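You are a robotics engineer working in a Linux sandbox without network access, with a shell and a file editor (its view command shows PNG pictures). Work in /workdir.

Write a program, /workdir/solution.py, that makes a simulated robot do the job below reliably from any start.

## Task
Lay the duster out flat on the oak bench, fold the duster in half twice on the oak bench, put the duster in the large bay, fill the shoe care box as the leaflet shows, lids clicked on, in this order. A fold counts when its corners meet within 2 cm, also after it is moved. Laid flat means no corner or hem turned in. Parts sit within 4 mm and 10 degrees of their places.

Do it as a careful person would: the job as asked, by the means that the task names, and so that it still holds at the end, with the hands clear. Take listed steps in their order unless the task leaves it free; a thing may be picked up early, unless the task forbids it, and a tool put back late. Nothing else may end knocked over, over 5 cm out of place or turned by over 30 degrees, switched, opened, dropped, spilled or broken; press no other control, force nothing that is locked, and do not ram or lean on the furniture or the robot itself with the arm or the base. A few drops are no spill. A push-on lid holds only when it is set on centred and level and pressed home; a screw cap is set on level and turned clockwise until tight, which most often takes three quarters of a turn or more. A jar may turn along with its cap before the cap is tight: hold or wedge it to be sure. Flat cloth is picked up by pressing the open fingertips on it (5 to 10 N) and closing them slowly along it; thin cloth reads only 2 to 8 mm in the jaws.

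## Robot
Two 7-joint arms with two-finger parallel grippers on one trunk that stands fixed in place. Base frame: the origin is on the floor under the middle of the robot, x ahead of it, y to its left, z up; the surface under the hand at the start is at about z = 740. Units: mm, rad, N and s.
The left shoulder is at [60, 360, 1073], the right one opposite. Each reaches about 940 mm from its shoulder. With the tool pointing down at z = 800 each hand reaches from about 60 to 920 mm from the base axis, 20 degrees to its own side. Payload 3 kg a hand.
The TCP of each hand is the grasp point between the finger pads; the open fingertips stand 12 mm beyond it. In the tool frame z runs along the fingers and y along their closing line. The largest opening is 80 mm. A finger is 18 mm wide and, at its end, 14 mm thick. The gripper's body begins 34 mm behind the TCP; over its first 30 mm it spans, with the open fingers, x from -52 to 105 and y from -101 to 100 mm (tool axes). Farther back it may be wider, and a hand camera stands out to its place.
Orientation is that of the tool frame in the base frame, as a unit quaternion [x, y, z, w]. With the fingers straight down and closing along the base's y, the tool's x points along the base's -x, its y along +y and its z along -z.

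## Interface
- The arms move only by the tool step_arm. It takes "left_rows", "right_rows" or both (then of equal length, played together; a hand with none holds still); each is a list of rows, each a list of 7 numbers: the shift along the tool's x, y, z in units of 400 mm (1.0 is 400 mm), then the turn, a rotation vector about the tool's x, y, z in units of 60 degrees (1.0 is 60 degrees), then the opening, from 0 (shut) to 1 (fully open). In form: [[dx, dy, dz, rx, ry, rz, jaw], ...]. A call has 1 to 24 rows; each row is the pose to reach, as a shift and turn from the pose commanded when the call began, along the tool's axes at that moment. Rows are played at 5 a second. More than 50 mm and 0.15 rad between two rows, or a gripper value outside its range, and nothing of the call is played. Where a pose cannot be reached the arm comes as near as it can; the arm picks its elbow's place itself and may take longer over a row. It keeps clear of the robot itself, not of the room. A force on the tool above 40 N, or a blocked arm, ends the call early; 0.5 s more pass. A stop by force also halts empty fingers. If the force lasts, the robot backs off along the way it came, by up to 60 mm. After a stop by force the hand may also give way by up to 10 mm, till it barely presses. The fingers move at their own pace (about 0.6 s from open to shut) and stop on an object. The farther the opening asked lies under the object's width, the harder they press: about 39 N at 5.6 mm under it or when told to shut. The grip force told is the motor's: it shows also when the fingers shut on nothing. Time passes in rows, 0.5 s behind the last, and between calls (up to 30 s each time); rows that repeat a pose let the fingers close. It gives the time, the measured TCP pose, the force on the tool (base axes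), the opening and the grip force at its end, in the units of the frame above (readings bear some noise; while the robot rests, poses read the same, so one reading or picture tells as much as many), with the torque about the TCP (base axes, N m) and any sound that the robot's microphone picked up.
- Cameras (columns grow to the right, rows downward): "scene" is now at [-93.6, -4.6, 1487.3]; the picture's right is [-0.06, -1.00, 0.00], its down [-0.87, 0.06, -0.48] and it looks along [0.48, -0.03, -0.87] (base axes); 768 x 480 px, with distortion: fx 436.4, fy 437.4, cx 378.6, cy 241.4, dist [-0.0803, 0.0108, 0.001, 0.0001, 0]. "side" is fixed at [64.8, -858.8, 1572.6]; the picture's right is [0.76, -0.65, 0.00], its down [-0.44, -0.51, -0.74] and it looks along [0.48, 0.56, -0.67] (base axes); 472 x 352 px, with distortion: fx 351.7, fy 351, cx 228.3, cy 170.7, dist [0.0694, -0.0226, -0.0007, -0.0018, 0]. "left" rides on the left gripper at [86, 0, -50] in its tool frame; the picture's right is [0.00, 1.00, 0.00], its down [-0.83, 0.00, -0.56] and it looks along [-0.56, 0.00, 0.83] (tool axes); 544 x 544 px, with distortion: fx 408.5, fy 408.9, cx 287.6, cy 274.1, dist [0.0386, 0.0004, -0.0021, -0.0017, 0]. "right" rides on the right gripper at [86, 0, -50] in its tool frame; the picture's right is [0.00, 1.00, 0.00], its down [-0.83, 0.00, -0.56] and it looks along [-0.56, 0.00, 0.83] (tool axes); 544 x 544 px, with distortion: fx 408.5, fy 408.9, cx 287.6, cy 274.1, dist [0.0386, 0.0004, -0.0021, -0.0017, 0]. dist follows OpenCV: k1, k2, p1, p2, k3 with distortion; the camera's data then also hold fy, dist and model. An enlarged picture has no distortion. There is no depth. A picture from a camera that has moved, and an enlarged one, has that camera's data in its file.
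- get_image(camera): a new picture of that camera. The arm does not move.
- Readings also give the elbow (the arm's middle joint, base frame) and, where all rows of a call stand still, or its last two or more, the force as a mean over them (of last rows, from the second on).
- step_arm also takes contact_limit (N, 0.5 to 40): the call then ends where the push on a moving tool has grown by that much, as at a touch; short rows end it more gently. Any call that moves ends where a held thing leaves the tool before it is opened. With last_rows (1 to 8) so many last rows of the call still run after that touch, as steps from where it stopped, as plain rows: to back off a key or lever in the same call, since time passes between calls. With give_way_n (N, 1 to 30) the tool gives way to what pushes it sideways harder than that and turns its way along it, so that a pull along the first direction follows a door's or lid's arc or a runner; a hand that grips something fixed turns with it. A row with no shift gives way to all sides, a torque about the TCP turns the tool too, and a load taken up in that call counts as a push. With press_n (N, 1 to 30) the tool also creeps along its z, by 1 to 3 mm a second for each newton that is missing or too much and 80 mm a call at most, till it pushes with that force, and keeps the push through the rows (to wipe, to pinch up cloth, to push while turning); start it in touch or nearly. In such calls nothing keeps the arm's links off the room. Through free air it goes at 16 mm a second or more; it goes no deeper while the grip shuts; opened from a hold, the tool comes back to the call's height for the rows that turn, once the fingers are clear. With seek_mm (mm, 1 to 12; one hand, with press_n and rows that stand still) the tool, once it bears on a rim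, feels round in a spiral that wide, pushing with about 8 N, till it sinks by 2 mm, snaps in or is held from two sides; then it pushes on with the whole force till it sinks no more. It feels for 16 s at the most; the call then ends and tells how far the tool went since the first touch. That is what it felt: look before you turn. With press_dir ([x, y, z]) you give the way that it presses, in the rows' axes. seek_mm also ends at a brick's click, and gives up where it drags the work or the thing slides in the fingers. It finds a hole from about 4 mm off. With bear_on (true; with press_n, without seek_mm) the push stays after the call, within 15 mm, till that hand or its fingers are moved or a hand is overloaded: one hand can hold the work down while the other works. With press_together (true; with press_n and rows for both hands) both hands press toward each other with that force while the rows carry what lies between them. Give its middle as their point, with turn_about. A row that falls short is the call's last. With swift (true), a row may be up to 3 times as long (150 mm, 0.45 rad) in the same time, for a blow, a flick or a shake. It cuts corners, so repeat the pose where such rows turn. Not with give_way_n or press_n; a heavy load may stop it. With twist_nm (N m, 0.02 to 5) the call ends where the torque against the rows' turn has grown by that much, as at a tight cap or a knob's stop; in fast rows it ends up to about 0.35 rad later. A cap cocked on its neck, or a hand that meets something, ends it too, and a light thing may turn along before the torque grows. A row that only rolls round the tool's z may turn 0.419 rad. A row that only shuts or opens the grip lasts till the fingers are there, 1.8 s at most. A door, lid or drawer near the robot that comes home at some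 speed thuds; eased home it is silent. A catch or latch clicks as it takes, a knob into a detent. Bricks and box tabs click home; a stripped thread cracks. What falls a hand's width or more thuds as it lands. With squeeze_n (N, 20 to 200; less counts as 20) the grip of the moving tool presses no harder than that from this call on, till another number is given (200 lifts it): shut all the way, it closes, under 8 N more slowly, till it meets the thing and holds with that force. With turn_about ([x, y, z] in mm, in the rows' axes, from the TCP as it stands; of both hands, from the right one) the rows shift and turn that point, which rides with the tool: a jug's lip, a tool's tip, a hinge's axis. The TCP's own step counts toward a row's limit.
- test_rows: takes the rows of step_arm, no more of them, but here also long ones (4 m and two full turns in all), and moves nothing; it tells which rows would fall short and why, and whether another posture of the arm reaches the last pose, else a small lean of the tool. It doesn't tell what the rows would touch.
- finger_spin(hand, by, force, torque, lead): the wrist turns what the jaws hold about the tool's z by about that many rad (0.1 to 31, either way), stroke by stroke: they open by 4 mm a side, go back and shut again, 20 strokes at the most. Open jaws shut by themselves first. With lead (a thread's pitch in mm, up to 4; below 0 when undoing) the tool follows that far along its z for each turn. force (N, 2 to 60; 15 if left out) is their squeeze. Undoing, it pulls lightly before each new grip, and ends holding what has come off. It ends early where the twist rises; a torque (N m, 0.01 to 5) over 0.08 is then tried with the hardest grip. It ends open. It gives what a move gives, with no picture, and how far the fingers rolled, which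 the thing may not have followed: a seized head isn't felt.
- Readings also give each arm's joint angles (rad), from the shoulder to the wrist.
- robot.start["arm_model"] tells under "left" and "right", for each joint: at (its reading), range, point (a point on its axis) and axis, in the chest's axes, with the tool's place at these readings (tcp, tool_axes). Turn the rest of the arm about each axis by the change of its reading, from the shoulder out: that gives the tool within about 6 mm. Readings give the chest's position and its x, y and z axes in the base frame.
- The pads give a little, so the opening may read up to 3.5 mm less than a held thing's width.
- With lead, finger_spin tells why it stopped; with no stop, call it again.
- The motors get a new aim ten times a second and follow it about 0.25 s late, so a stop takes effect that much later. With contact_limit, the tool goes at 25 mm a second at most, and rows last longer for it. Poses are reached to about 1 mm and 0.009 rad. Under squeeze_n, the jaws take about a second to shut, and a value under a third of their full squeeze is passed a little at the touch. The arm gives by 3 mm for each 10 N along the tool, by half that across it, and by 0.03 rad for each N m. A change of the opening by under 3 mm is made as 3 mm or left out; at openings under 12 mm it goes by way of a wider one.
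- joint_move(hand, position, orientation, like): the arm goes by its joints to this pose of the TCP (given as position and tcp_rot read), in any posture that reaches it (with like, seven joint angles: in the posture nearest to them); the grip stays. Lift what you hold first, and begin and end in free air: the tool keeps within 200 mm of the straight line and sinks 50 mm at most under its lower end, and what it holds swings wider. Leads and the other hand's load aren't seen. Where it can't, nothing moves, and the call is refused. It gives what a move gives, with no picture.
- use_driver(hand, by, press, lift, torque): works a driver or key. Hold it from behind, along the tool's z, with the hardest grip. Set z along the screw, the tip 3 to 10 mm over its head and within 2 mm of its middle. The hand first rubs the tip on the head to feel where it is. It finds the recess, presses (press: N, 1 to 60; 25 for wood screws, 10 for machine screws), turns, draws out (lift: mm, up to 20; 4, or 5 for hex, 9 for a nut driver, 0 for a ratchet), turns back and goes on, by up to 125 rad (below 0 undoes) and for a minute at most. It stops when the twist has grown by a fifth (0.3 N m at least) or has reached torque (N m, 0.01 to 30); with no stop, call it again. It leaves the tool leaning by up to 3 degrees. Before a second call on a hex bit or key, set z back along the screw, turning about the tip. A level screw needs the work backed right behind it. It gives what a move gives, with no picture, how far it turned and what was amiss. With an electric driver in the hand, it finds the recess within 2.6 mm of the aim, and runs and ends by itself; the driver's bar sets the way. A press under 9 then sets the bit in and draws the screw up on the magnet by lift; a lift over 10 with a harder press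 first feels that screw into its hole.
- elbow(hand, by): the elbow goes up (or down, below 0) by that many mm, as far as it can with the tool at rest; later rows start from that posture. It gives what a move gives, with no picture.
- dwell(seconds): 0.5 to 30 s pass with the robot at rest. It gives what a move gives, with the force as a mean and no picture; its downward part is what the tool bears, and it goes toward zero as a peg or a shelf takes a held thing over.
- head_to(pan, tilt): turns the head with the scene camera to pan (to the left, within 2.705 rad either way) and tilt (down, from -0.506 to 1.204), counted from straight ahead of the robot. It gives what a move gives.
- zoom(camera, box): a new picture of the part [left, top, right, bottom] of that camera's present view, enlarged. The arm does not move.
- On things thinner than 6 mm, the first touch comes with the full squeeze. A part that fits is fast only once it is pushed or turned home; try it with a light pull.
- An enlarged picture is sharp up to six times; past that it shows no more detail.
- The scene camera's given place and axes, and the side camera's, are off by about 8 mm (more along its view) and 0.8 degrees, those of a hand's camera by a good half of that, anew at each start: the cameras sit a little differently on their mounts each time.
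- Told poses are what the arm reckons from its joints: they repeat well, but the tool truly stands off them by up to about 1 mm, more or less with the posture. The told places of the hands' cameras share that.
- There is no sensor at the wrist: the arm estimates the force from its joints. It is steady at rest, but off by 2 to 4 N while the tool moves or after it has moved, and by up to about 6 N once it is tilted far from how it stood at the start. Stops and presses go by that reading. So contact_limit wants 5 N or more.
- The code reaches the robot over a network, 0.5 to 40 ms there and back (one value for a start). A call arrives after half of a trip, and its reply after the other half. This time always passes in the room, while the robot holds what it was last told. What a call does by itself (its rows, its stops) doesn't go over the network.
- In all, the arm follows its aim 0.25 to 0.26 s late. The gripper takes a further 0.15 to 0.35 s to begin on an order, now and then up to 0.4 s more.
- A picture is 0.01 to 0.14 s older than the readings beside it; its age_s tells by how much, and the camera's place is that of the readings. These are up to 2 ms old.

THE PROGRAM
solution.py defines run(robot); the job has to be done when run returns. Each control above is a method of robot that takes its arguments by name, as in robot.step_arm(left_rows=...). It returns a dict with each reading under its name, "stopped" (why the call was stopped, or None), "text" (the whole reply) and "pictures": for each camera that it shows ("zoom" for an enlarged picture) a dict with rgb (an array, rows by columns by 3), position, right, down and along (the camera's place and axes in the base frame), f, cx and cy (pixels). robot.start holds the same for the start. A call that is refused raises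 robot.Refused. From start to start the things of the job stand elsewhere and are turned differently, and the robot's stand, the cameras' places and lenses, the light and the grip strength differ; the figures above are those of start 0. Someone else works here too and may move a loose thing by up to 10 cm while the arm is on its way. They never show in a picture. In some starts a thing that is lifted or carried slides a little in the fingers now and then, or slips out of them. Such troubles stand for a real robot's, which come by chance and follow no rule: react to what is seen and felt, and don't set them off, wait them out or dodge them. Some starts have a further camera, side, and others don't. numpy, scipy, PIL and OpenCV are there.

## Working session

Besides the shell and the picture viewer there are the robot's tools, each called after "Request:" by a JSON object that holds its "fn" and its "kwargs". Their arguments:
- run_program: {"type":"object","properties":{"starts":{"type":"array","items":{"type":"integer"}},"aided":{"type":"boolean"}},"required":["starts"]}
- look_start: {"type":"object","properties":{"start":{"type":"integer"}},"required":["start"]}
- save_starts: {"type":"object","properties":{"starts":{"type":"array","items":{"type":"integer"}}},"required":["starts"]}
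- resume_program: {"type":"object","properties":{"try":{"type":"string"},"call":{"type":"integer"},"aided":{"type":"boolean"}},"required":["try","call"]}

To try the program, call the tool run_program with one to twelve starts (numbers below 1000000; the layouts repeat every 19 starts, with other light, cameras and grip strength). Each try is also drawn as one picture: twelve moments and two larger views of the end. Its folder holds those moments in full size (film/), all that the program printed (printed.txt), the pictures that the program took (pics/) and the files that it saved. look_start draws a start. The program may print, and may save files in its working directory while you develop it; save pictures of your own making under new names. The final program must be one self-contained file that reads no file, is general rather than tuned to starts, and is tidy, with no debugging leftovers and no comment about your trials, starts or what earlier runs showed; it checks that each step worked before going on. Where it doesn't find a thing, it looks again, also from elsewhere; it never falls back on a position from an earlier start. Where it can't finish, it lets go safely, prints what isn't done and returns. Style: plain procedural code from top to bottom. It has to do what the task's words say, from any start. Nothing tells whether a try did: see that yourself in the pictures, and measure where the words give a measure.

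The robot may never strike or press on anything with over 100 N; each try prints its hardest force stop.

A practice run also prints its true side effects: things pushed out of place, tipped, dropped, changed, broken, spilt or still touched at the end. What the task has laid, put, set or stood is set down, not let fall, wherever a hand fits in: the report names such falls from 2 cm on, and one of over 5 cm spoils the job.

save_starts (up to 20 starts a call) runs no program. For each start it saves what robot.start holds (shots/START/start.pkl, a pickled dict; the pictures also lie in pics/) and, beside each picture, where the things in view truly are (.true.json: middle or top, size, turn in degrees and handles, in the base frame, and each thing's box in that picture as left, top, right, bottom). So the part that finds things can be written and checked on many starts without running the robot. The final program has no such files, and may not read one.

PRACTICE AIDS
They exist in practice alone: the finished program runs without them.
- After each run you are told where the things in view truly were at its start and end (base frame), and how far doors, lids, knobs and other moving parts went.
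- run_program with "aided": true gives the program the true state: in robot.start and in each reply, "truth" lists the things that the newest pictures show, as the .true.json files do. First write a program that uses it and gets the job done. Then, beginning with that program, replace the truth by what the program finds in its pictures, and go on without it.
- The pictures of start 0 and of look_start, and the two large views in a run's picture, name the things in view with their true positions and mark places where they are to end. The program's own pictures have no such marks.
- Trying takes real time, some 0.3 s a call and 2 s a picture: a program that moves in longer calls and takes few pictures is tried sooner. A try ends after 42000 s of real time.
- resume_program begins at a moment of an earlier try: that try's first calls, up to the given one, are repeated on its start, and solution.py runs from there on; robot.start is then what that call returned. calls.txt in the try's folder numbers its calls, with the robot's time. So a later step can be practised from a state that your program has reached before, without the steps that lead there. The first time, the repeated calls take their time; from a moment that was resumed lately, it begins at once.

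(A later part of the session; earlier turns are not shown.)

```bash
cd /workdir; cat src/a_core.py dev/hook.py dev/y1.py dev/ml.sh
```

```text
"""Folds the duster, lays it in the shoe care box and fills the box as its leaflet shows.

Lengths are in mm in the robot's base frame, angles in degrees. A thing's pose is (x, y, z, yaw).
A hand's heading is the way it faces: its camera is behind, and its fingers close across that way.
"""
from types import SimpleNamespace

import cv2
import numpy as np
from scipy import ndimage
from scipy.optimize import least_squares
from scipy.spatial.transform import Rotation as Rot

BENCH = 740.0
HANDS = ('left', 'right')
SIDE = {'left': 1, 'right': -1}
SHOULDER = {'left': np.array([60.0, 360.0, 1073.0]), 'right': np.array([60.0, -360.0, 1073.0])}
DOWN = Rot.from_quat([0, 1, 0, 0])
UP = np.array([0.0, 0.0, 1.0])
COLOURS = ('black', 'brown', 'cream')

now = SimpleNamespace()  # the robot, its last readings and what has been found so far


class Stuck(Exception):
    """A step that could not be done."""


# ---------------------------------------------------------------- geometry

def unit(degrees):
    return np.array([np.cos(np.radians(degrees)), np.sin(np.radians(degrees)), 0.0])


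def bearing(v):
    return float(np.degrees(np.arctan2(v[1], v[0])))


def wrap(degrees, centre=0.0, span=360.0):
    return (degrees - centre + span / 2) % span - span / 2 + centre


def at(p, z):
    return np.array([p[0], p[1], z], float)


def apart(p, q):
    """Distance as seen from above."""
    return float(np.hypot(p[0] - q[0], p[1] - q[1]))


def facing(heading, pitch=0.0):
    """Tool pointing down; a positive pitch swings the fingers forward."""
    return Rot.from_euler('ZY', [heading, -pitch], degrees=True) * DOWN


def placed(points, poses, shift=1):
    """Points of a thing's own frame in the base frame, for one pose or many."""
    poses = np.asarray(poses, float)[..., None, :]
    c, s = np.cos(np.radians(poses[..., 3])), np.sin(np.radians(poses[..., 3]))
    x, y, z = np.atleast_2d(np.asarray(points, float)).T
    return np.stack([c * x - s * y, s * x + c * y, z + 0 * c], -1) + shift * poses[..., :3]


def grid(pose, reach, steps):
    axes = [c + np.arange(-round(r / s), round(r / s) + 1) * s for c, r, s in zip(pose, reach, steps)]
    return np.stack(np.meshgrid(*axes, indexing='ij'), -1)


# ---------------------------------------------------------------- moving

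def position(hand):
    return np.array(now.reading[hand + '_position'], float)


def rotation(hand):
    return Rot.from_quat(now.reading[hand + '_tcp_rot'])


def opening(hand):
    return now.reading[hand + '_opening']


def force(hand):
    return np.array(now.reading[hand + '_contact_force'], float)


def split(hand, turn):
    """A tool's rotation as its lean and its heading, the heading counted within the wrist's range."""
    turn = turn * DOWN.inv()
    x, y, z, w = turn.as_quat()
    heading = np.radians(wrap(np.degrees(2 * np.arctan2(z, w)), -50 * SIDE[hand]))
    return np.r_[(turn * Rot.from_rotvec(-heading * UP)).as_rotvec()[:2], heading]


def heading_of(hand):
    return float(np.degrees(split(hand, now.turn[hand])[2]))


def joined(v):
    return Rot.from_rotvec([v[0], v[1], 0]) * Rot.from_rotvec(v[2] * UP) * DOWN


def play(paths, **options):
    """Plays each hand's list of (position, rotation, opening); tells whether all of it was played."""
    for i in range(0, len(next(iter(paths.values()))), 24):
        rows = {}
        for hand, path in paths.items():
            back = now.turn[hand].inv()
            rows[hand + '_rows'] = [
                [*(back.apply(p - position(hand)) / 400).tolist(),
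                 *((back * turn).as_rotvec() / np.radians(60)).tolist(), float(np.clip(jaw / 80, 0, 1))]
                for p, turn, jaw in path[i:i + 24]]
        now.reading = now.robot.step_arm(**rows, **options)
        whole = not now.reading['stopped'] and 'out of reach' not in now.reading['text']
        for hand, path in paths.items():
            p, turn, now.jaw[hand] = path[i:i + 24][-1]
            astray = (rotation(hand).inv() * turn).magnitude() > (0.06 if 'press_n' in options else 0.02)
            now.turn[hand] = turn if whole and not astray else rotation(hand)
            if (astray or np.linalg.norm(position(hand) - p) > 6) and not options: note('  miss', hand, position(hand) - p, (rotation(hand).inv() * turn).magnitude())
        if not whole:
            return False
    return True


def go(ways, step=45.0, **options):
    """Takes hands together through waypoints (position, rotation, opening); None keeps what was before."""
    paths = {hand: [] for hand in ways}
    last = {hand: (position(hand), now.turn[hand], now.jaw[hand]) for hand in ways}
    for stage in zip(*ways.values()):
        goal = {hand: tuple(old if new is None else new for old, new in zip(last[hand], point))
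                for hand, point in zip(ways, stage)}
        begin, end = ({hand: np.r_[pose[hand][0], split(hand, pose[hand][1])] for hand in ways} for pose in (last, goal))
        rows = 1 + int(max(max(np.linalg.norm(d[:3]) / step, np.linalg.norm(d[3:]) / 0.14)
                           for d in (end[hand] - begin[hand] for hand in ways)))
        for hand in ways:
            paths[hand] += [(v[:3], joined(v[3:]), goal[hand][2]) for v in np.linspace(begin[hand], end[hand], rows + 1)[1:]]
        last = goal
    return play(paths, **options)


def together(*stages):
    """Stages, each with a waypoint for every hand, as the hands' ways."""
    return {hand: [stage[hand] for stage in stages] for hand in stages[0]}


def move(hand, p=None, turn=None, jaw=None, **options):
    return go({hand: [(p, turn, jaw)]}, **options)


def stay(hands, rows, jaw=None, **options):
    """Keeps hands where they are for some rows."""
    return play({hand: [(position(hand), now.turn[hand], now.jaw[hand] if jaw is None else jaw)] * rows
                 for hand in hands}, **options)


def rise(hands, by, jaw=None):
    return go({hand: [(position(hand) + by * UP, None, jaw)] for hand in hands})


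def untwist(hand, p=None, turn=None):
    """Takes an arm to a pose, or leaves its hand where it is, in the posture with the elbow on top."""
    p, turn = position(hand) if p is None else p, now.turn[hand] if turn is None else turn
    like = [0, 0, 0, 2.2, 0, 1, float(split(hand, turn)[2])]
    try:
        now.reading = now.robot.joint_move(hand=hand, position=np.asarray(p, float).tolist(),
                                           orientation=turn.as_quat().tolist(), like=like)
    except now.robot.Refused as refusal:
        note('refused', refusal)
        return False
    now.turn[hand] = turn if (rotation(hand).inv() * turn).magnitude() < 0.02 else rotation(hand)
    note('untwisted', hand, now.reading[hand + '_joint angles'])
    return True


def travel(ways, step=45.0):
    """A move through free air that has to arrive; an arm that falls short goes on alone."""
    if go(ways, step):
        return
    if now.reading['stopped'] and 'left the tool' not in now.reading['text']:
        raise Stuck('a hand ran into something')
    for hand, way in ways.items():
        p, turn, jaw = (next((point[i] for point in way[::-1] if point[i] is not None), None) for i in range(3))
        if not move(hand, p, turn, jaw) and not (untwist(hand) and move(hand, p, turn, jaw)):
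            raise Stuck('the %s hand does not get where it should' % hand)


def leaned(hand, p, turn):
    """The rotation, tipped as far as the arm needs it to reach a place far from its shoulder."""
    way = at(np.subtract(p, SHOULDER[hand]), 0)
    out = np.arcsin(np.clip((np.linalg.norm(way) - 784) / 200, 0, 0.5))
    return Rot.from_rotvec(np.cross(way, UP) / np.linalg.norm(way) * out) * turn


def park(*hands):
    """Lifts hands and draws them aside, out of the head camera's view of the bench."""
    travel({hand: [(at(position(hand), max(position(hand)[2], BENCH + 150)), None, None),
                   ([520, 380 * SIDE[hand], BENCH + 340], facing(0), None)] for hand in hands})
    for hand in hands:
        if abs(now.reading[hand + '_joint angles'][2]) > 0.6:
            untwist(hand)


import os, re, sys, time, json, pickle, traceback
_log = open('log.txt', 'w')
_t0 = time.time()
NAME = {'tin': 'polish tin', 'lid': 'polish lid', 'brush': 'shining brush', 'dauber': 'polish dauber', 'fallen dauber': 'polish dauber'}
def _fmt(x):
    if isinstance(x, np.ndarray): x = x.tolist()
    if isinstance(x, (float, np.floating)): return ('%.2f' if abs(x) < 1 else '%.1f') % x
    if isinstance(x, (list, tuple)): return '[' + ','.join(_fmt(v) for v in x) + ']'
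    return str(x)
def note(*a):
    _log.write('%d|%.0f ' % (_dev.calls, _dev.time) + ' '.join(_fmt(x) for x in a) + '\n'); _log.flush()
_dev = SimpleNamespace(calls=0, time=0, truth=[], pics=0)
def startno():
    m = re.search(r'start(\d+)', os.getcwd())
    return int(m.group(1)) if m else int(os.environ.get('MOCK', 0))
def true_things(name): return [x for x in _dev.truth if x['name'] == NAME.get(name, name)]
def truth(kind, near):
    t = true_things(kind)
    if not t: return ''
    t = min(t, key=lambda x: apart(x['centre'], near))
    return 'true-est ' + _fmt([t['centre'][0] - near[0], t['centre'][1] - near[1], t['foot_top_z'][1] - near[2]]) + ' tilt %s' % t['tilt']
def truth_box(pose, found):
    t = true_things('shoe care box')
    if not t: return ''
    p = placed(from_box(pose[:3]), [*t[0]['centre'][:2], BENCH, wrap(t[0]['yaw'] + 90, now.box[3], 180)])[0]
    return 'true-est ' + _fmt((p - found[:3])[:2])
class _Wrap:
    def __init__(s, robot): s._r = robot; s.start = robot.start; s.Refused = robot.Refused
    def __getattr__(s, name):
        def call(**kw):
            r = getattr(s._r, name)(**kw); _dev.calls += 1; _dev.time = r.get('time', _dev.time)
            if r.get('pictures'):
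                _dev.pics += 1
                t = r.get('truth'); _dev.truth = (t['things'] if isinstance(t, dict) else t) or []
            elif name != 'test_rows':
                extra = [l for l in r['text'].split('\n') if l and not l.startswith(('left_', 'right_', 'time', 'chest', 'head', 'left joints', 'right joints', 'stops so far')) and 'as much as was asked' not in l]
                if extra: note('  TEXT', ' / '.join(e[:230] for e in extra))
            return r
        return call
def note_save():
    pickle.dump({k: v for k, v in vars(now).items() if k not in ('robot', 'reading')}, open('state_%03d.pkl' % _dev.calls, 'wb'))
def _load(robot, f):
    vars(now).update(pickle.load(open('/workdir/runs/' + f, 'rb'))); now.robot, now.reading = robot, robot.start
def _begin(robot):
    now.robot, now.reading, now.stowed, now.sideways = robot, robot.start, [], []
    now.turn = {hand: rotation(hand) for hand in HANDS}; now.jaw = {hand: 80 for hand in HANDS}
    now.mount = {camera: np.zeros(6) for camera in ('left', 'right', 'scene')}
def note_keep(name, pic):
    d = {k: v for k, v in pic.items() if isinstance(k, str)}; d['truth'] = _dev.truth
    pickle.dump(d, open('my_%03d%s.pkl' % (_dev.calls, name), 'wb'))
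def note_corner(tag, p):
    d = true_things('duster')
    if not d: return note('corner', tag, p)
    c = np.array(d[0]['own_corners']); near = [i for i in range(4) if apart(c[i], p) < 40]
    note('corner', tag, p, 'true-est', ['c%d' % i + _fmt((c[i] - p).round().astype(int)) for i in near])
def _layers(d):
    c = np.array(d[0]['own_corners'], float)
    return c[[1, 2, 3, 0]] if _dev.side < 0 else c[[2, 1, 0, 3]]   # top, bottom, second, third
def _cloth():
    d = true_things('duster')
    if not d: return ''
    c = np.array(d[0]['own_corners']); pairs = [(i, j) for i in range(4) for j in range(i)]
    far = max(np.linalg.norm(c[i] - c[j]) for i, j in pairs); flat = max(apart(c[i], c[j]) for i, j in pairs); l = _layers(d)
    m = [1, -_dev.side, 1]
    if far < 80: return 'SPREAD %.0f/%.0f' % (far, flat) + _fmt((placed(l[:3] - l[3], [0, 0, 0, -_dev.yaw]) * m).round().astype(int)) + ' z%d' % l[3][2]
    if d[0]['lies_open'] < 0.6 and apart(c[0], c[1]) < 70: return 'FOLD1 L' + _fmt(placed(c[1] - c[0], [0, 0, 0, -_dev.yaw])[0].round().astype(int)) + ' R' + _fmt(placed(c[2] - c[3], [0, 0, 0, -_dev.yaw])[0].round().astype(int)) + _fmt(c[[0, 3], 2].astype(int))
    return 'OPEN %s ' % d[0]['lies_open'] + _fmt(c.astype(int))
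_dev.yaw = 0; _dev.side = 1
def note_sheet(s):
    if s is not None: _dev.yaw = s.yaw
    note(_cloth(), s and (s.sides.round().astype(int), round(s.stray), round(s.yaw)))
def note_cloth(tag):
    note_keep('d', close_up(now.duster, 240)); note(tag, _cloth())
def note_hand(hand, tag):
    note_keep(hand[0], picture(hand)); d = true_things('duster')
    if d:
        c = np.array(d[0]['own_corners']); p = at(position(hand), BENCH)
        c = _layers(d); note(tag, ['TB23'[i] + _fmt(((c[i] - p) * [1, -_dev.side, 1]).round().astype(int)) for i in (0, 3, 2, 1) if apart(c[i], p) < 185])
def note_drop(hand, name, way):
    if (hand, *name) in _dev.drop:
        _dev.drop.remove((hand, *name)); p = at(position(hand), way[0][0][2]); share = 0.45 + 0.1 * (variant() % 5)
        a, b = p + (way[0][0] - p) * share, p + (way[0][0] - p) * (share + 0.2)
        go({hand: [(p, None, None), (a, None, None), (b, None, 40)]}, step=25); note('DROP', hand, name); way[:] = [(b, now.turn[hand], None)]
def note_aim(name, offset):
    if not _dev.truth: return
    note_keep('a', picture('right')); t, b = true_things(name[0]), true_things('shoe care box')
    if not t or not b: return
    t = min(t, key=lambda x: np.linalg.norm(np.array(x['centre']) - position('right')))
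    g = placed(from_box(home(name)[:3]), [*b[0]['centre'][:2], BENCH, wrap(b[0]['yaw'] + 90, now.box[3], 180)])[0]
    top = position('right') + rotation('right').apply(offset)
    note('AIM', name[0], placed([t['centre'][0] - g[0], t['centre'][1] - g[1], t['foot_top_z'][1] - top[2]], [0, 0, 0, -heading_of('right')])[0], 'tilt', t['tilt'], 'side', np.median(now.sideways or [0]))
_dev.drop = []
def variant(): return STARTS.index(startno()) if startno() in globals().get('STARTS', []) else 0
_run = globals().get('run')
def print(*a): note('PRINT', *a)
def run(robot):
    try: (globals().get('main') or _run)(_Wrap(robot))
    except Exception:
        note(traceback.format_exc())
    note('END real', time.time() - _t0)
STARTS = [266, 267, 268, 269, 270, 271, 272, 273, 275, 277, 278, 281]
def main(robot):
    try:
        _begin(robot); get_bearings()
        stow_duster(fold_middle(turn_strip(fold_forward(spread_duster()))))
    except Stuck as e: note('PRINT Stopped', e)
#!/bin/bash
# usage: ml.sh run: second-fold log
for d in $(ls -d /workdir/runs/$1_start* | sort -V); do echo -n "== ${d##*start} "; grep FOLD1 $d/log.txt | tail -1 | cut -d' ' -f3- | sed -E 's/\[74.,7..\].*//' | tr '\n' ' '; grep -E "PRINT|Error|TEXT stopped" $d/log.txt | cut -d' ' -f2- | cut -c1-60 | tr '\n' ';'
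sed -n '/ M /,/=====/p' $d/log.txt | grep -vE "TEXT|place|box|untwisted|END|slide from|spine|PRINT|${2:-zzz}" | cut -d' ' -f2- | sed -E 's/pinched \[\[(right|left),\[[^]]*,([0-9.]*)\],([0-9.]*)\]\]/P z\2 o\3/; s/pinched .*\],([0-9.]*)\],.*\],([0-9.]*)\]\]/P \1 \2/; s/(bay .*) z7.*/\1/; s/SPREAD /S/; s/ z74. \[\[/ (/' | cut -c1-110 | uniq | awk '{printf "%s%s", $0, (length($0) > 40 ? "\n  " : "; ")} END {print ""}'; done
```

```bash
cd /workdir; dev/ml.sh 056 | cut -c1-200 | head -150
```

```text
== 266 L[-9,-10,12] R[-3,8,0] M 24 30 true-est 3.8; moments [[-0.39,5.2,0.08],[0.05,4.8,0.10]]
  closed1 [T[117,-16,1],3[120,-8,1],2[-113,-30,1],B[-119,-20,13]]
  closed2 [T[119,-9,1],3[123,0,1],2[-112,-27,1],B[-115,-18,13]]
  P 4.1 3.7; hang [T[23,-11,38],3[8,1,27],2[2,-20,44],B[-21,-7,42]]
  [3.9,3.7]; landed2 [T[116,-20,2],3[122,-11,1],2[97,-27,3],B[94,-25,1]]
  S33/33[[-6,-9,1],[-29,-16,0],[-27,-18,3]] (154,153,157,149],12,1]
  S34/34[[-6,-8,1],[-30,-15,0],[-28,-16,3]] (146,170,163,146],10,82]
  P z759.2 o2.1; bay S38/38[[-30,-22,4],[-30,-18,0],[-30,-22,2]]
  
== 267 L[3,-14,19] R[5,7,2] M 13 18 true-est 3.9; moments [[-0.14,6.2,0.10],[-0.12,4.7,0.10]]
  closed1 [T[117,-19,2],3[110,-13,1],2[-110,-27,1],B[-105,-15,20]]
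  closed2 [T[115,-20,2],3[111,-13,1],2[-109,-28,1],B[-103,-16,19]]
  P 6.3 4.5; hang [T[18,-22,32],3[0,-11,30],2[-5,-21,32],B[-23,-7,46]]
  [6.3,4.5]; landed2 [T[119,-18,5],3[117,-10,1],2[110,-18,1],B[78,-10,1]]
  S40/40[[1,-8,4],[-38,-3,0],[-7,-8,0]] (151,158,156,150],11,2]
  S40/40[[1,-8,3],[-38,-1,0],[-6,-9,0]] (151,169,157,152],12,96]
  P z760.2 o3.9; bay S9/9[[1,-6,2],[-4,-8,-3],[-3,-6,-1]]; 
== 268 L[-3,-10,12] R[-4,7,0] M 13 28 true-est 1.8; moments [[0.29,5.8,0.07],[0.37,5.7,0.01]]
  closed1 [T[115,-21,1],3[116,-15,1],2[-109,-24,1],B[-108,-16,13]]
  closed2 [T[116,-22,1],3[117,-16,1],2[-112,-24,1],B[-111,-16,13]]
  P 5.0 5.0; hang [T[14,-24,44],3[5,-15,36],2[-3,-23,38],B[-18,-15,43]]
  [5.0,5.0]; landed2 [T[114,-24,4],3[116,-18,2],2[112,-20,1],B[87,-9,1]]
  S30/30[[-2,-5,1],[-29,7,-1],[-4,-3,-1]] (147,146,146,147],7,3]
  S30/30[[-3,-6,1],[-29,8,-1],[-4,-4,-1]] (148,156,150,145],11,82]
  P z759.4 o3.5; bay S7/5[[-1,-5,0],[-4,-2,-5],[-1,-2,-1]]
  
== 269 L[-8,-8,12] R[-2,7,0] M 24 30 true-est 2.9; moments [[0.11,7.4,0.01],[-0.12,7.1,0.02]]
  closed1 [T[119,-18,1],3[125,-9,1],2[-113,-23,1],B[-117,-16,13]]
  closed2 [T[116,-20,1],3[114,-15,1],2[-114,-23,1],B[-118,-16,12]]
  P 3.7 4.0; hang [T[13,-25,44],3[2,-9,30],2[-3,-22,35],B[-22,-15,41]]
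  [3.7,4.0]; landed2 [T[115,-20,1],3[120,-14,2],2[112,-24,1],B[89,-10,1]]
  S31/31[[-5,-7,-1],[-31,2,-2],[-8,-11,-2]] (146,152,149,146],7,2]
  S30/30[[-4,-7,-1],[-29,3,-2],[-7,-10,-2]] (146,166,151,145],8,72]
  P z760.8 o3.5; bay S12/10[[-2,-5,-1],[-6,-8,-6],[-5,-9,-2]]
  
== 270 L[-6,-8,12] R[-2,6,0] M 13 18 true-est 2.6; moments [[0.08,7.5,-0.01],[-0.05,6.9,0.03]]
  closed1 [T[115,-18,2],3[120,-10,1],2[-108,-23,1],B[-112,-16,13]]
  closed2 [T[114,-20,2],3[118,-11,1],2[-108,-25,1],B[-110,-17,14]]
  P 4.3 3.9; hang [T[19,-16,37],3[1,-3,25],2[-8,-16,33],B[-30,-4,37]]
  [4.2,3.9]; landed2 [T[115,-19,5],3[122,-8,1],2[107,-19,1],B[81,-5,1]]
  S41/41[[-8,-11,4],[-41,2,0],[-15,-11,0]] (146,148,156,148],11,1]
  S41/41[[-8,-12,5],[-41,3,0],[-15,-12,0]] (147,162,158,150],10,81]
  P z760.0 o3.5; bay S11/10[[-3,-7,0],[-5,-8,-5],[-4,-10,-2]]
  
== 271 L[-7,-12,11] R[-2,4,0] M 13 28 true-est 2.9; moments [[0.14,6.9,-0.07],[-0.04,6.4,-0.06]]
  closed1 [T[116,-19,1],3[120,-13,1],2[-110,-25,1],B[-112,-15,13]]
  closed2 [T[116,-20,1],3[118,-15,1],2[-113,-23,1],B[-116,-14,12]]
  P 4.7 4.0; hang [T[17,-25,42],3[2,-12,31],2[-4,-20,33],B[-19,-12,40]]
  [4.7,4.0]; landed2 [T[119,-19,3],3[121,-12,4],2[117,-18,1],B[94,-6,1]]
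  S29/29[[-4,-6,0],[-28,6,-3],[-5,-6,-2]] (144,146,147,148],7,0]
  S28/28[[-4,-6,-1],[-27,7,-3],[-4,-6,-3]] (147,152,153,144],9,82]
  P z760.3 o3.4; bay S9/5[[-1,-4,-1],[-4,-3,-7],[-2,-4,-2]]
  
== 272 L[-10,-7,12] R[-9,19,0]   TEXT stopped in row 4 (left hand): the force on the tool p;M 24 30 true-est -0.51; moments [[0.14,7.0,0.07],[0.14,8.6,-0.10]]
  closed1 [T[111,-25,1],3[119,-4,1],2[-116,-24,1],B[-124,-17,13]]
  closed2 [T[111,-23,1],3[117,-4,1],2[-115,-17,1],B[-120,-12,13]]
  P 4.1 3.0; hang [T[16,-24,44],3[6,-3,32],2[-4,-5,34],B[-24,-3,38]]
  [4.1,3.0]; landed2 [T[116,-18,1],3[121,0,3],2[112,-3,1],B[93,7,1]]
  S33/33[[-6,-16,-2],[-27,9,-2],[-9,-2,-2]] (156,158,145,145],13,-4]
  S32/32[[-7,-16,-3],[-28,9,-3],[-10,-2,-3]] (149,158,148,153],7,66]
  P z763.2 o3.7; bay S43/39[[-30,-24,18],[-2,-1,-5],[-2,0,-2]]
  
== 273 L[-6,-12,9] R[-4,4,4] M 13 18 true-est -0.79; moments [[0.10,22.9,0.17],[0.17,4.3,-0.10]]
  closed1 [T[108,-20,3],3[113,-15,1],2[-111,-24,3],B[-116,-12,13]]
  closed2 [T[100,-25,3],3[112,-17,1],2[-111,-23,3],B[-116,-12,13]]
  P 4.4 4.0; hang [T[17,-28,48],3[-6,-14,31],2[-15,-19,31],B[-27,-11,34]]
  [4.4,4.0]; landed2 [T[100,-29,6],3[111,-17,4],2[105,-23,2],B[101,-19,1]]
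  S16/16[[-11,-12,2],[-10,-3,-3],[-6,-6,-2]] (146,155,152,146],10,3]
  S17/17[[-12,-12,2],[-10,-2,-3],[-6,-6,-2]] (146,160,153,151],8,62]
  P z759.9 o3.4; bay S8/7[[-5,-5,2],[-2,-1,-3],[-2,-4,-2]]
  
== 275 L[-3,-6,12] R[-2,7,0] M 13 28 true-est 3.0; moments [[0.27,7.1,0.14],[0.15,6.8,0.01]]
  closed1 [T[117,-17,1],3[124,-5,1],2[-125,-18,1],B[-119,-15,13]]
  closed2 [T[118,-17,1],3[128,-5,1],2[-125,-16,1],B[-120,-14,13]]
  P 3.0 4.8; hang [T[11,-14,33],3[-1,5,17],2[-7,-6,19],B[-25,-7,34]]
  [3.0,4.8]; landed2 [T[118,-20,2],3[133,-4,1],2[128,-14,1],B[93,-9,1]]
  S40/40[[-16,-14,2],[-40,-4,0],[-5,-10,0]] (147,146,157,148],9,-2]
  S39/39[[-16,-14,2],[-39,-2,0],[-6,-10,0]] (145,164,161,149],9,69]
  P z763.0 o3.5; bay S18/17[[-14,-10,-3],[-11,-7,-3],[-3,-7,-1]]
  
== 277 L[-4,-4,12] R[-2,9,4]   TEXT stopped in row 1 (left hand): the force on the tool p;M 24 30 true-est 1.1; moments [[0.26,5.9,0.06],[-0.03,7.5,-0.02]]
  closed1 [T[116,-18,3],3[117,-9,1],2[-116,-21,2],B[-118,-17,13]]
  closed2 [T[115,-16,3],3[116,-7,1],2[-116,-19,2],B[-119,-15,13]]
  P 5.1 3.3; hang [T[17,-16,39],3[3,-6,33],2[-1,-15,32],B[-17,-9,34]]
  [5.1,3.3]; landed2 [T[116,-18,6],3[118,-9,3],2[114,-14,1],B[108,-16,1]]
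  S12/12[[-3,-8,3],[-10,-7,-2],[-4,-5,-2]] (150,148,144,150],10,0]
  S13/13[[-3,-9,4],[-10,-8,-2],[-4,-6,-2]] (148,159,148,159],5,66]
  P z759.8 o4.0; bay S6/6[[-2,-6,0],[-2,-4,-3],[-2,-4,-1]]
  
== 278 L[-10,-10,11] R[-4,9,2] M 13 18 true-est 1.6; moments [[0.17,8.0,0.08],[0.07,4.6,-0.08]]
  closed1 [T[110,-18,3],3[118,-6,1],2[-110,-27,1],B[-116,-19,13]]
  closed2 [T[104,-22,1],3[115,-8,1],2[-112,-26,1],B[-118,-16,13]]
  P 5.9 4.7; hang [T[10,-26,46],3[-5,-11,30],2[-16,-23,34],B[-28,-14,36]]
  [4.3,3.9]; landed2 [T[100,-24,7],3[109,-12,4],2[102,-22,2],B[97,-20,1]]
  S15/15[[-9,-12,3],[-12,-8,-3],[-8,-10,-2]] (150,149,148,148],9,1]
  S16/16[[-10,-12,3],[-13,-8,-3],[-8,-9,-2]] (148,160,151,153],9,64]
  P z760.0 o3.1; bay S13/13[[-6,-11,3],[-3,-6,-4],[-4,-8,-3]]
  
== 281 L[-2,-7,12] R[2,4,0] M 13 28 true-est 2.3; moments [[0.05,7.0,0.06],[-0.13,4.7,-0.09]]
  closed1 [T[113,-23,1],3[111,-18,1],2[-112,-23,1],B[-112,-16,13]]
  closed2 [T[116,-17,1],3[114,-13,1],2[-116,-26,1],B[-116,-19,13]]
  P 4.8 4.4; hang [T[13,-20,41],3[2,-10,37],2[-15,-23,37],B[-25,-11,41]]
  [4.8,3.7]; landed2 [T[116,-19,2],3[116,-13,3],2[114,-21,1],B[102,-18,1]]
  S16/16[[0,-6,0],[-15,-5,-1],[-3,-8,-1]] (145,147,148,146],9,2]
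  S17/17[[0,-7,0],[-16,-6,-1],[-3,-9,-1]] (141,156,150,152],18,65]
  P z759.8 o2.0; bay S16/16[[-12,-10,-1],[-13,-9,-4],[-1,-9,-1]]
  
```

```bash
cd /workdir; ls runs/056_start267/ | head -50; cat dev/pics.py; cat tmp/z.py; grep -n "hang\|landed2\|closed" runs/056_start267/log.txt runs/056_start270/log.txt runs/056_start277/log.txt| cut -c1-100
```

```text
calls.txt
film
film.png
log.txt
my_027s.pkl
my_030l.pkl
my_036s.pkl
my_039r.pkl
my_056s.pkl
my_058l.pkl
my_059r.pkl
my_065l.pkl
my_066r.pkl
my_074s.pkl
my_083s.pkl
my_088l.pkl
my_091l.pkl
my_095l.pkl
my_097l.pkl
my_104s.pkl
my_114s.pkl
my_116r.pkl
my_127s.pkl
pics
printed.txt
solution.py
# usage: pics.py px cols run_start:name,name ...   (names like 045l; a bare letter or * pattern is globbed)
exec(open('/workdir/dev/off.py').read())
W, cols = int(sys.argv[1]), int(sys.argv[2]); ims = []
for arg in sys.argv[3:]:
    d, names = arg.split(':'); run, k = d.split('_'); fs = sorted(glob.glob(f'runs/{run}_start{k}/my_*.pkl'))
    sel = []
    for n in names.split(','):
        if '~' in n: a, b = n.split('~'); sel += fs[int(a or 0):int(b) if b else None]
        else: sel.append(fs[int(n)] if int(n) < len(fs) else None)
    for f in sel:
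        if f is None: ims.append(np.zeros((W, W, 3), np.uint8)); continue
        p = load(f); t = things(p, 'duster') if p.get('truth') else []; im = p['rgb'][:, :, ::-1].copy()
        if im.shape[0] != im.shape[1]:
            if t:
                uv = project(p, np.array(t[0]['own_corners'] + t[0]['corners'])); (x0, y0), (x1, y1) = uv.min(0), uv.max(0)
                s = int(max(x1 - x0, y1 - y0) + 60); im = cv2.getRectSubPix(im, (s, s), (float(x0 + x1) / 2, float(y0 + y1) / 2))
            else: im = im[:, 144:624]
        im = cv2.resize(im, (W, W), interpolation=cv2.INTER_AREA if im.shape[0] > W else cv2.INTER_CUBIC)
        cv2.putText(im, f'{k}:{fs.index(f)}:{f[-8:-4]}', (3, 14), 0, 0.5, (255, 255, 0), 1, cv2.LINE_AA); ims.append(im)
mont('tmp/m.png', ims, cols, W)
exec(open('/workdir/dev/off.py').read())
ims = []
for k in (247, 251, 254, 259, 248, 252):
    for j in (-3, -2):
        fs = sorted(glob.glob(f'runs/055_start{k}/my_*l.pkl'))[j]
        p = load(fs); im = p['rgb'][100:544, 190:390, ::-1].copy()
        im = cv2.resize(im, None, fx=1.35, fy=1.35, interpolation=cv2.INTER_CUBIC)
        im = (255 * (im / 255.0) ** 0.55).astype(np.uint8)
        cv2.putText(im, str(k), (3, 14), 0, 0.5, (255, 255, 0), 1, cv2.LINE_AA); ims.append(im)
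cv2.imwrite('tmp/m.png', np.vstack([np.hstack(ims[i::2]) for i in (0, 1)]))
runs/056_start267/log.txt:30:88|118 closed1 [T[117,-19,2],3[110,-13,1],2[-110,-27,1],B[-105,-15,20]]
runs/056_start267/log.txt:31:91|125 closed2 [T[115,-20,2],3[111,-13,1],2[-109,-28,1],B[-103,-16,19]]
runs/056_start267/log.txt:33:95|130 hang [T[18,-22,32],3[0,-11,30],2[-5,-21,32],B[-23,-7,46]]
runs/056_start267/log.txt:35:97|134 landed2 [T[119,-18,5],3[117,-10,1],2[110,-18,1],B[78,-10,1]]
runs/056_start270/log.txt:31:89|119 closed1 [T[115,-18,2],3[120,-10,1],2[-108,-23,1],B[-112,-16,13]]
runs/056_start270/log.txt:32:92|122 closed2 [T[114,-20,2],3[118,-11,1],2[-108,-25,1],B[-110,-17,14]]
runs/056_start270/log.txt:34:95|127 hang [T[19,-16,37],3[1,-3,25],2[-8,-16,33],B[-30,-4,37]]
runs/056_start270/log.txt:36:97|130 landed2 [T[115,-19,5],3[122,-8,1],2[107,-19,1],B[81,-5,1]]
runs/056_start277/log.txt:33:91|122 closed1 [T[116,-18,3],3[117,-9,1],2[-116,-21,2],B[-118,-17,13]]
runs/056_start277/log.txt:34:94|124 closed2 [T[115,-16,3],3[116,-7,1],2[-116,-19,2],B[-119,-15,13]]
runs/056_start277/log.txt:36:97|129 hang [T[17,-16,39],3[3,-6,33],2[-1,-15,32],B[-17,-9,34]]
runs/056_start277/log.txt:38:99|133 landed2 [T[116,-18,6],3[118,-9,3],2[114,-14,1],B[108,-16,1]]
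```

```bash
cd /workdir; python3 dev/pics.py 400 4 056_267:13~17 056_270:13~17 056_277:13~17
```

```text
(no output)
```

View /workdir/tmp/m.png

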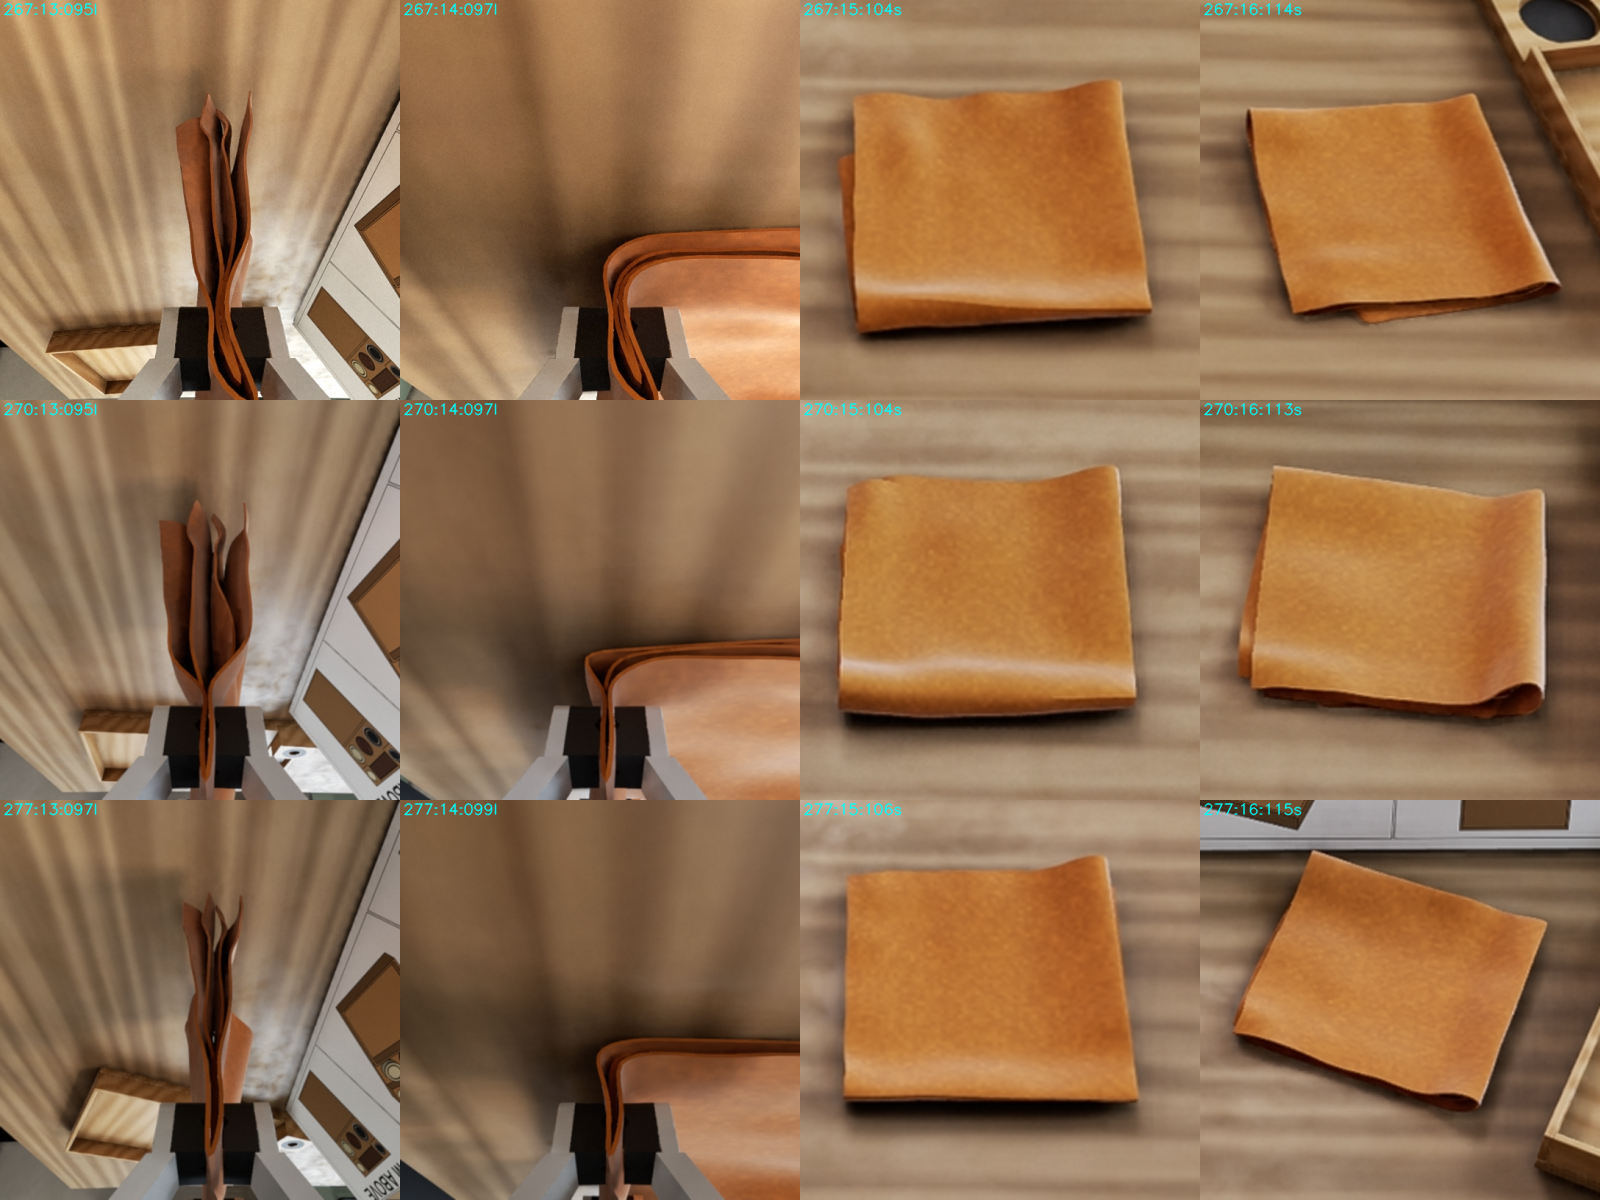

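```bash
cd /workdir; dev/ml.sh 055 "closed|bay|P z" | cut -c1-170 | grep -vE "^\s+S[0-9]+/[0-9]+.*,(6|7|8|9)[0-9]\]$" | head -70; grep -n -A32 "^def fold_middle" runs/055_start247/solution.py | grep -nE "variant|held_at|for back"
```

```text
== 247 L[-4,-7,11] R[3,3,0] M 0 7 true-est 0.52; P 4.5 4.6; hang [T[15,-14,35],3[4,7,23],2[-13,-15,21],B[-28,-10,39]]
  half [T[90,-20,1],3[101,-4,3],2[99,-18,1],B[69,-27,1]]
  landed2 [T[115,-14,2],3[125,4,3],2[124,-10,1],B[96,-24,1]]
  S40/40[[-9,-17,-1],[-28,-28,-2],[-1,-14,-2]] (145,158,162,148],11,2]
  P z759.4 o1.9; 
== 248 L[-1,-5,12] R[-2,7,0] M 1 7 true-est 3.1; P 4.6 3.8; hang [T[15,-24,37],3[1,-14,34],2[-12,-22,35],B[-26,-14,40]]
  half [T[96,-25,1],3[95,-20,1],2[92,-17,1],B[80,-23,1]]
  landed2 [T[114,-24,1],3[114,-19,2],2[111,-17,1],B[100,-23,1]]
  S14/14[[0,-4,-1],[-14,-4,-1],[-3,2,-1]] (150,146,143,147],6,2]
  P z760.1 o4.1; 
== 249 L[-4,-6,11] R[1,0,1] M 2 7 true-est 1.7; P 6.5 5.9; hang [T[4,-18,33],3[0,-15,32],2[-4,-19,32],B[-22,-9,32]]
  half [T[94,-16,3],3[88,-17,2],2[81,-18,2],B[77,-16,1]]
  landed2 [T[117,-16,4],3[115,-17,3],2[110,-19,2],B[107,-18,1]]
  S10/9[[0,0,2],[-9,-1,-2],[-5,-2,-1]] (146,147,146,148],3,1]
  P z759.9 o4.1; 
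== 250 L[6,-7,12] R[5,-4,5] M 0 9 true-est 2.3; P 7.7 6.6; hang [T[17,-20,38],3[5,-14,33],2[3,-26,32],B[-18,-20,52]]
  half [T[90,-20,1],3[84,-18,2],2[82,-24,1],B[56,-28,1]]
  landed2 [T[118,-16,3],3[116,-13,2],2[114,-19,1],B[90,-24,1]]
  S28/28[[1,-3,1],[-26,-11,-1],[-2,-6,-1]] (137,157,154,142],9,1]
  P z759.9 o2.1; 
== 251 L[4,-3,13] R[5,1,1]   TEXT stopped in row 4 (left hand): the force on the tool p;M 1 9 true-est -0.53; P 3.6 3.4; hang [T[18,-17,35],3[-8,-1,29],2[-10,-3,21],B[-30
  half [T[101,-18,1],3[94,-14,1],2[99,-6,1],B[59,-2,1]]
  landed2 [T[117,-18,1],3[113,-14,1],2[119,-7,1],B[84,-3,1]]
  S38/38[[5,-4,0],[-29,12,0],[7,7,0]] (154,154,155,144],6,-1]
  P z760.3 o2.1; 
== 252 L[-4,-7,11] R[0,3,0] M 2 9 true-est 2.3; P 5.3 4.3; hang [T[12,-20,34],3[4,-14,30],2[-8,-19,34],B[-22,-9,36]]
  half [T[94,-19,2],3[88,-17,2],2[80,-21,2],B[72,-18,1]]
  landed2 [T[119,-19,4],3[118,-16,3],2[110,-20,2],B[102,-18,1]]
  S17/17[[1,-2,1],[-16,-2,-2],[-8,-4,-1]] (146,146,148,149],3,1]
  P z760.1 o4.3; 
== 253   TEXT stopped in row 1 (left hand): the force on the tool p;  TEXT stopped in row 7 (right hand): the force on the tool ;PRINT Stopped a hand ran into something;
== 254 L[-2,-6,13] R[1,3,1] M 1 7 true-est -0.99; P 4.3 5.2; hang [T[10,-23,44],3[6,-4,27],2[-6,-4,19],B[-26,-8,35]]
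  half [T[86,-32,1],3[74,11,4],2[77,-7,3],B[72,-22,1]]
  landed2 [T[100,-30,1],3[97,6,5],2[104,-12,1],B[97,-26,1]]
  S34/34[[7,-34,-4],[4,-31,-4],[8,-16,-3]] (155,158,148,144],9,5]
  TUG; S37/37[[8,-36,3],[3,-29,-3],[11,-15,-2]] (148,158,151,157],9,64]
  P z760.0 o1.9; S36/36[[4,-36,4],[2,-29,-3],[11,-15,-2]] (144,161,160,156],12,63]
  P z760.5 o1.9; 
== 256   TEXT stopped in row 1 (left hand): the force on the tool p;  TEXT stopped in row 7 (left hand): the force on the tool p;PRINT Stopped a hand ran into something;
== 258 L[2,-7,12] R[2,1,3] M 0 9 true-est 1.2; P 5.1 3.1; hang [T[14,-17,36],3[1,-13,34],2[-6,-22,34],B[-22,-16,50]]
  half [T[90,-20,3],3[89,-17,1],2[86,-19,1],B[66,-24,1]]
  landed2 [T[116,-18,3],3[115,-15,1],2[113,-16,1],B[93,-22,1]]
  S23/23[[1,-3,1],[-22,-8,0],[-3,-1,0]] (149,155,155,150],7,2]
  TUG; S24/24[[1,-3,2],[-22,-8,0],[-3,-2,0]] (147,167,154,148],17,66]
  P z763.2 o3.9; S21/21[[-5,-6,3],[-19,-8,-1],[-2,-1,-1]] (149,173,149,146],11,66]
  P z759.6 o2.0; 
== 259 L[2,-2,13] R[3,6,0] M 1 9 true-est 2.7; P 4.6 4.1; hang [T[13,-21,36],3[1,-14,35],2[-8,-10,27],B[-26,-8,38]]
  half [T[93,-27,1],3[93,-20,1],2[98,-7,1],B[83,-15,1]]
  landed2 [T[115,-22,1],3[115,-17,1],2[119,-5,1],B[104,-13,1]]
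  S17/17[[1,-5,0],[-11,3,0],[4,12,0]] (156,162,140,144],12,1]
  TUG; S18/18[[0,-5,0],[-12,3,0],[3,12,0]] (149,154,146,143],11,64]
  P z760.5 o4.1; S17/17[[0,-5,1],[-10,2,0],[3,12,0]] (143,154,149,148],6,64]
  P z759.5 o4.3; 
== 262 L[4,-2,13] R[7,-1,4] M 2 9 true-est -0.50; P 4.8 4.8; hang [T[16,-21,36],3[0,-16,33],2[-3,-21,33],B[-21,-18,48]]
  half [T[89,-26,7],3[87,-22,2],2[82,-24,1],B[59,-30,1]]
  landed2 [T[116,-22,5],3[114,-20,2],2[111,-22,1],B[88,-30,1]]
  S29/28[[1,-2,4],[-25,-12,-1],[-3,-2,-1]] (144,155,161,146],10,4]
  TUG; S28/28[[1,-3,4],[-25,-11,-1],[-2,-2,-1]] (145,159,157,146],11,68]
  P z760.6 o3.0; S22/22[[0,-3,4],[-20,-9,-2],[-1,-2,-2]] (137,155,153,144],13,70]
  P z762.4 o4.5; 
3:1075-    press = (7, 9)[variant() // 3 % 2]
4:1076-    note('M', variant() % 3, press, 'true-est', (np.mean(true_things('duster')[0]['own_corners'], 0) - strip.middle)[0])
16:1088-    def held_at(middle, z, way=0.0):
21:1093-    carry(together(held_at(middle, 90, way), held_at(middle, 165, way), *[held_at(top, 165)] * 4), 25)
25:1097-           [(0, 135), (150, 75), (182, 45), (200, 28)])[variant() % 3]
26:1098-    carry(together(*(held_at(top - back * ahead, z) for back, z in way[:-2])), 18)
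28:1100-    carry(together(*(held_at(top - back * ahead, z) for back, z in way[-2:])), 18)
```

```bash
cd /workdir; dev/ml.sh 053 "closed|bay|P z" | cut -c1-170 | grep -vE "^\s+S[0-9]+/[0-9]+.*,(6|7|8|9)[0-9]\]$" | head -70; grep -n -A40 "^def fold_middle" runs/053_start209/solution.py | grep -nE "variant|held_at|for back"
```

```text
== 209 L[1,-5,13] R[2,1,3]   TEXT stopped in row 4 (left hand): the force on the tool p;PRINT Stopped the duster does not lie inside the bay;M 80 False 6 true-est 0.23; P
  [4.8,4.5]; landed2 [T[117,-18,2],3[115,-16,1],2[118,13,2],B[104,0,1]]
  S30/30[[3,-1,1],[-11,16,0],[3,29,1]] (131,171,154,153],21,-1]
  P z760.2 o2.2; 
== 210 L[-1,-3,14] R[10,-4,1] M 80 True 6 true-est -0.75; P 5.2 4.0; hang [T[10,-20,35],3[1,-17,37],2[-10,-8,32],B[-23,-9,39]]
  [4.7,4.0]; landed2 [T[116,-17,2],3[113,-17,1],2[113,-8,1],B[95,-18,1]]
  S21/21[[3,0,1],[-18,-1,0],[0,9,0]] (150,146,157,146],7,1]
  P z759.4 o3.8; 
== 211 L[0,-7,12] R[5,-2,1] M 56 True 6 true-est 0.56; P 6.5 5.1; hang [T[7,-16,27],3[1,-6,17],2[-7,-10,17],B[-24,-11,37]]
  [4.3,5.1]; landed2 [T[129,-2,3],3[129,-2,1],2[125,-9,1],B[101,-17,1]]
  S32/32[[-1,0,2],[-29,-14,0],[-4,-7,0]] (139,160,161,146],10,-3]
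  P z759.3 o3.2; 
== 212 L[-3,-5,11] R[0,4,0] PRINT Stopped the duster does not lie folded in four;M 56 False 5 true-est 0.85; P 2.8 4.2; hang [T[8,-22,32],3[-21,43,3],2[-33,80,1],B[-43,11
  [2.8,4.2]; landed2 [T[115,-29,1],3[150,52,1],2[164,80,1],B[103,16,1]]
  OPEN 0.33 [[654,-38,741],[592,27,741],[606,72,741],[639,-9,741]] None
  
== 213 PRINT Stopped the duster does not lie flat;
== 214 L[-5,-7,12] R[1,5,0] PRINT Stopped the duster does not lie folded in four;M 68 True 4 true-est 1.2; P 3.8 4.1; hang [T[12,-18,35],3[5,20,8],2[-10,-19,34],B[-22,-11
  [3.8,4.1]; landed2 [T[117,-18,1],3[140,14,3],2[107,-22,1],B[86,-7,1]]
  S58/58[[-25,-31,-2],[-55,-18,-2],[-35,-34,-2]] (138,157,180,145],21,-3]
  
== 215 L[-3,-7,12] R[1,0,1] M 80 False 6 true-est -1.5; P 4.2 4.2; hang [T[14,-18,39],3[5,0,25],2[1,-6,22],B[-22,-8,37]]
  [4.2,4.2]; landed2 [T[114,-18,1],3[125,-4,2],2[125,-3,1],B[84,-5,1]]
  S40/40[[-21,-17,-2],[-40,-2,-2],[0,1,-2]] (156,151,155,148],11,1]
  P z759.6 o1.8; 
== 216 L[-5,-9,12] R[0,6,0] M 80 True 6 true-est 1.8; P 6.2 2.9; hang [T[16,-16,34],3[6,-4,33],2[2,-22,34],B[-22,-8,35]]
  [6.2,3.1]; landed2 [T[117,-19,2],3[117,-10,3],2[115,-17,1],B[104,-9,1]]
  S20/20[[-3,-6,0],[-7,-12,-3],[2,-20,-2]] (153,161,149,147],7,-6]
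  P z760.2 o2.9; 
== 218 L[-3,-8,12] R[2,-1,3] M 56 True 6 true-est 2.1; P 4.0 4.8; hang [T[14,0,21],3[2,-1,17],2[-6,-8,18],B[-26,-10,36]]
  [4.0,4.6]; landed2 [T[129,1,5],3[130,-1,1],2[125,-9,1],B[85,-6,1]]
  S45/45[[-2,2,4],[-45,-1,0],[-5,-7,0]] (143,151,160,147],7,-3]
  P z761.5 o3.5; 
== 220 L[3,-2,8] R[10,-1,0][750,741] [[300,148,304,145],4,0]   TEXT stopped in row 4 (left hand): the force on the tool p;M 56 False 5 true-est 0.74; P 9.5 2.0; hang [T[5
  [6.7,2.0]; landed2 [T[130,-18,3],3[132,-11,1],2[125,-20,1],B[98,-29,1]]
  S38/38[[0,-8,1],[-31,-21,0],[-6,-11,0]] (148,165,163,148],11,5]
  P z760.4 o2.0; 
== 221 L[-1,-6,12] R[3,4,0] M 80 True 9 true-est 0.31; P 6.5 4.2; hang [T[29,-27,46],3[18,-17,42],2[-8,-13,28],B[-19,-7,39]]
  [4.0,4.2]; landed2 [T[115,-23,1],3[111,-19,1],2[114,-15,1],B[96,-17,1]]
  S18/18[[2,-4,0],[-6,5,0],[11,8,0]] (161,154,142,145],4,4]
  P z759.7 o3.4; 
== 224 L[-3,-4,12] R[-1,5,0] M 68 True 4 true-est 0.90; P 4.2 3.6; hang [T[16,-15,36],3[3,3,20],2[-2,-20,34],B[-23,-12,35]]
  [4.2,3.6]; landed2 [T[118,-15,1],3[123,-2,1],2[109,-21,1],B[98,-22,1]]
  S25/25[[-13,-15,0],[-19,-16,-3],[-9,-15,-2]] (140,145,154,151],13,0]
  P z763.0 o3.6; 
3:1058-    jaw, staged, press = ((80, False, 6), (80, True, 6), (56, True, 6), (56, False, 5), (80, True, 9), (68, True, 4))[variant() % 6]
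19:1074-    def held_at(middle, z, way=0.0):
24:1079-    carry(together(held_at(middle, 90, way), held_at(middle, 165, way), *[held_at(top, 165)] * 4), 25)
27:1082-    carry(together(*(held_at(top - back * ahead, z) for back, z in way)), 18)
29:1084-    if variant() >= 6:
```

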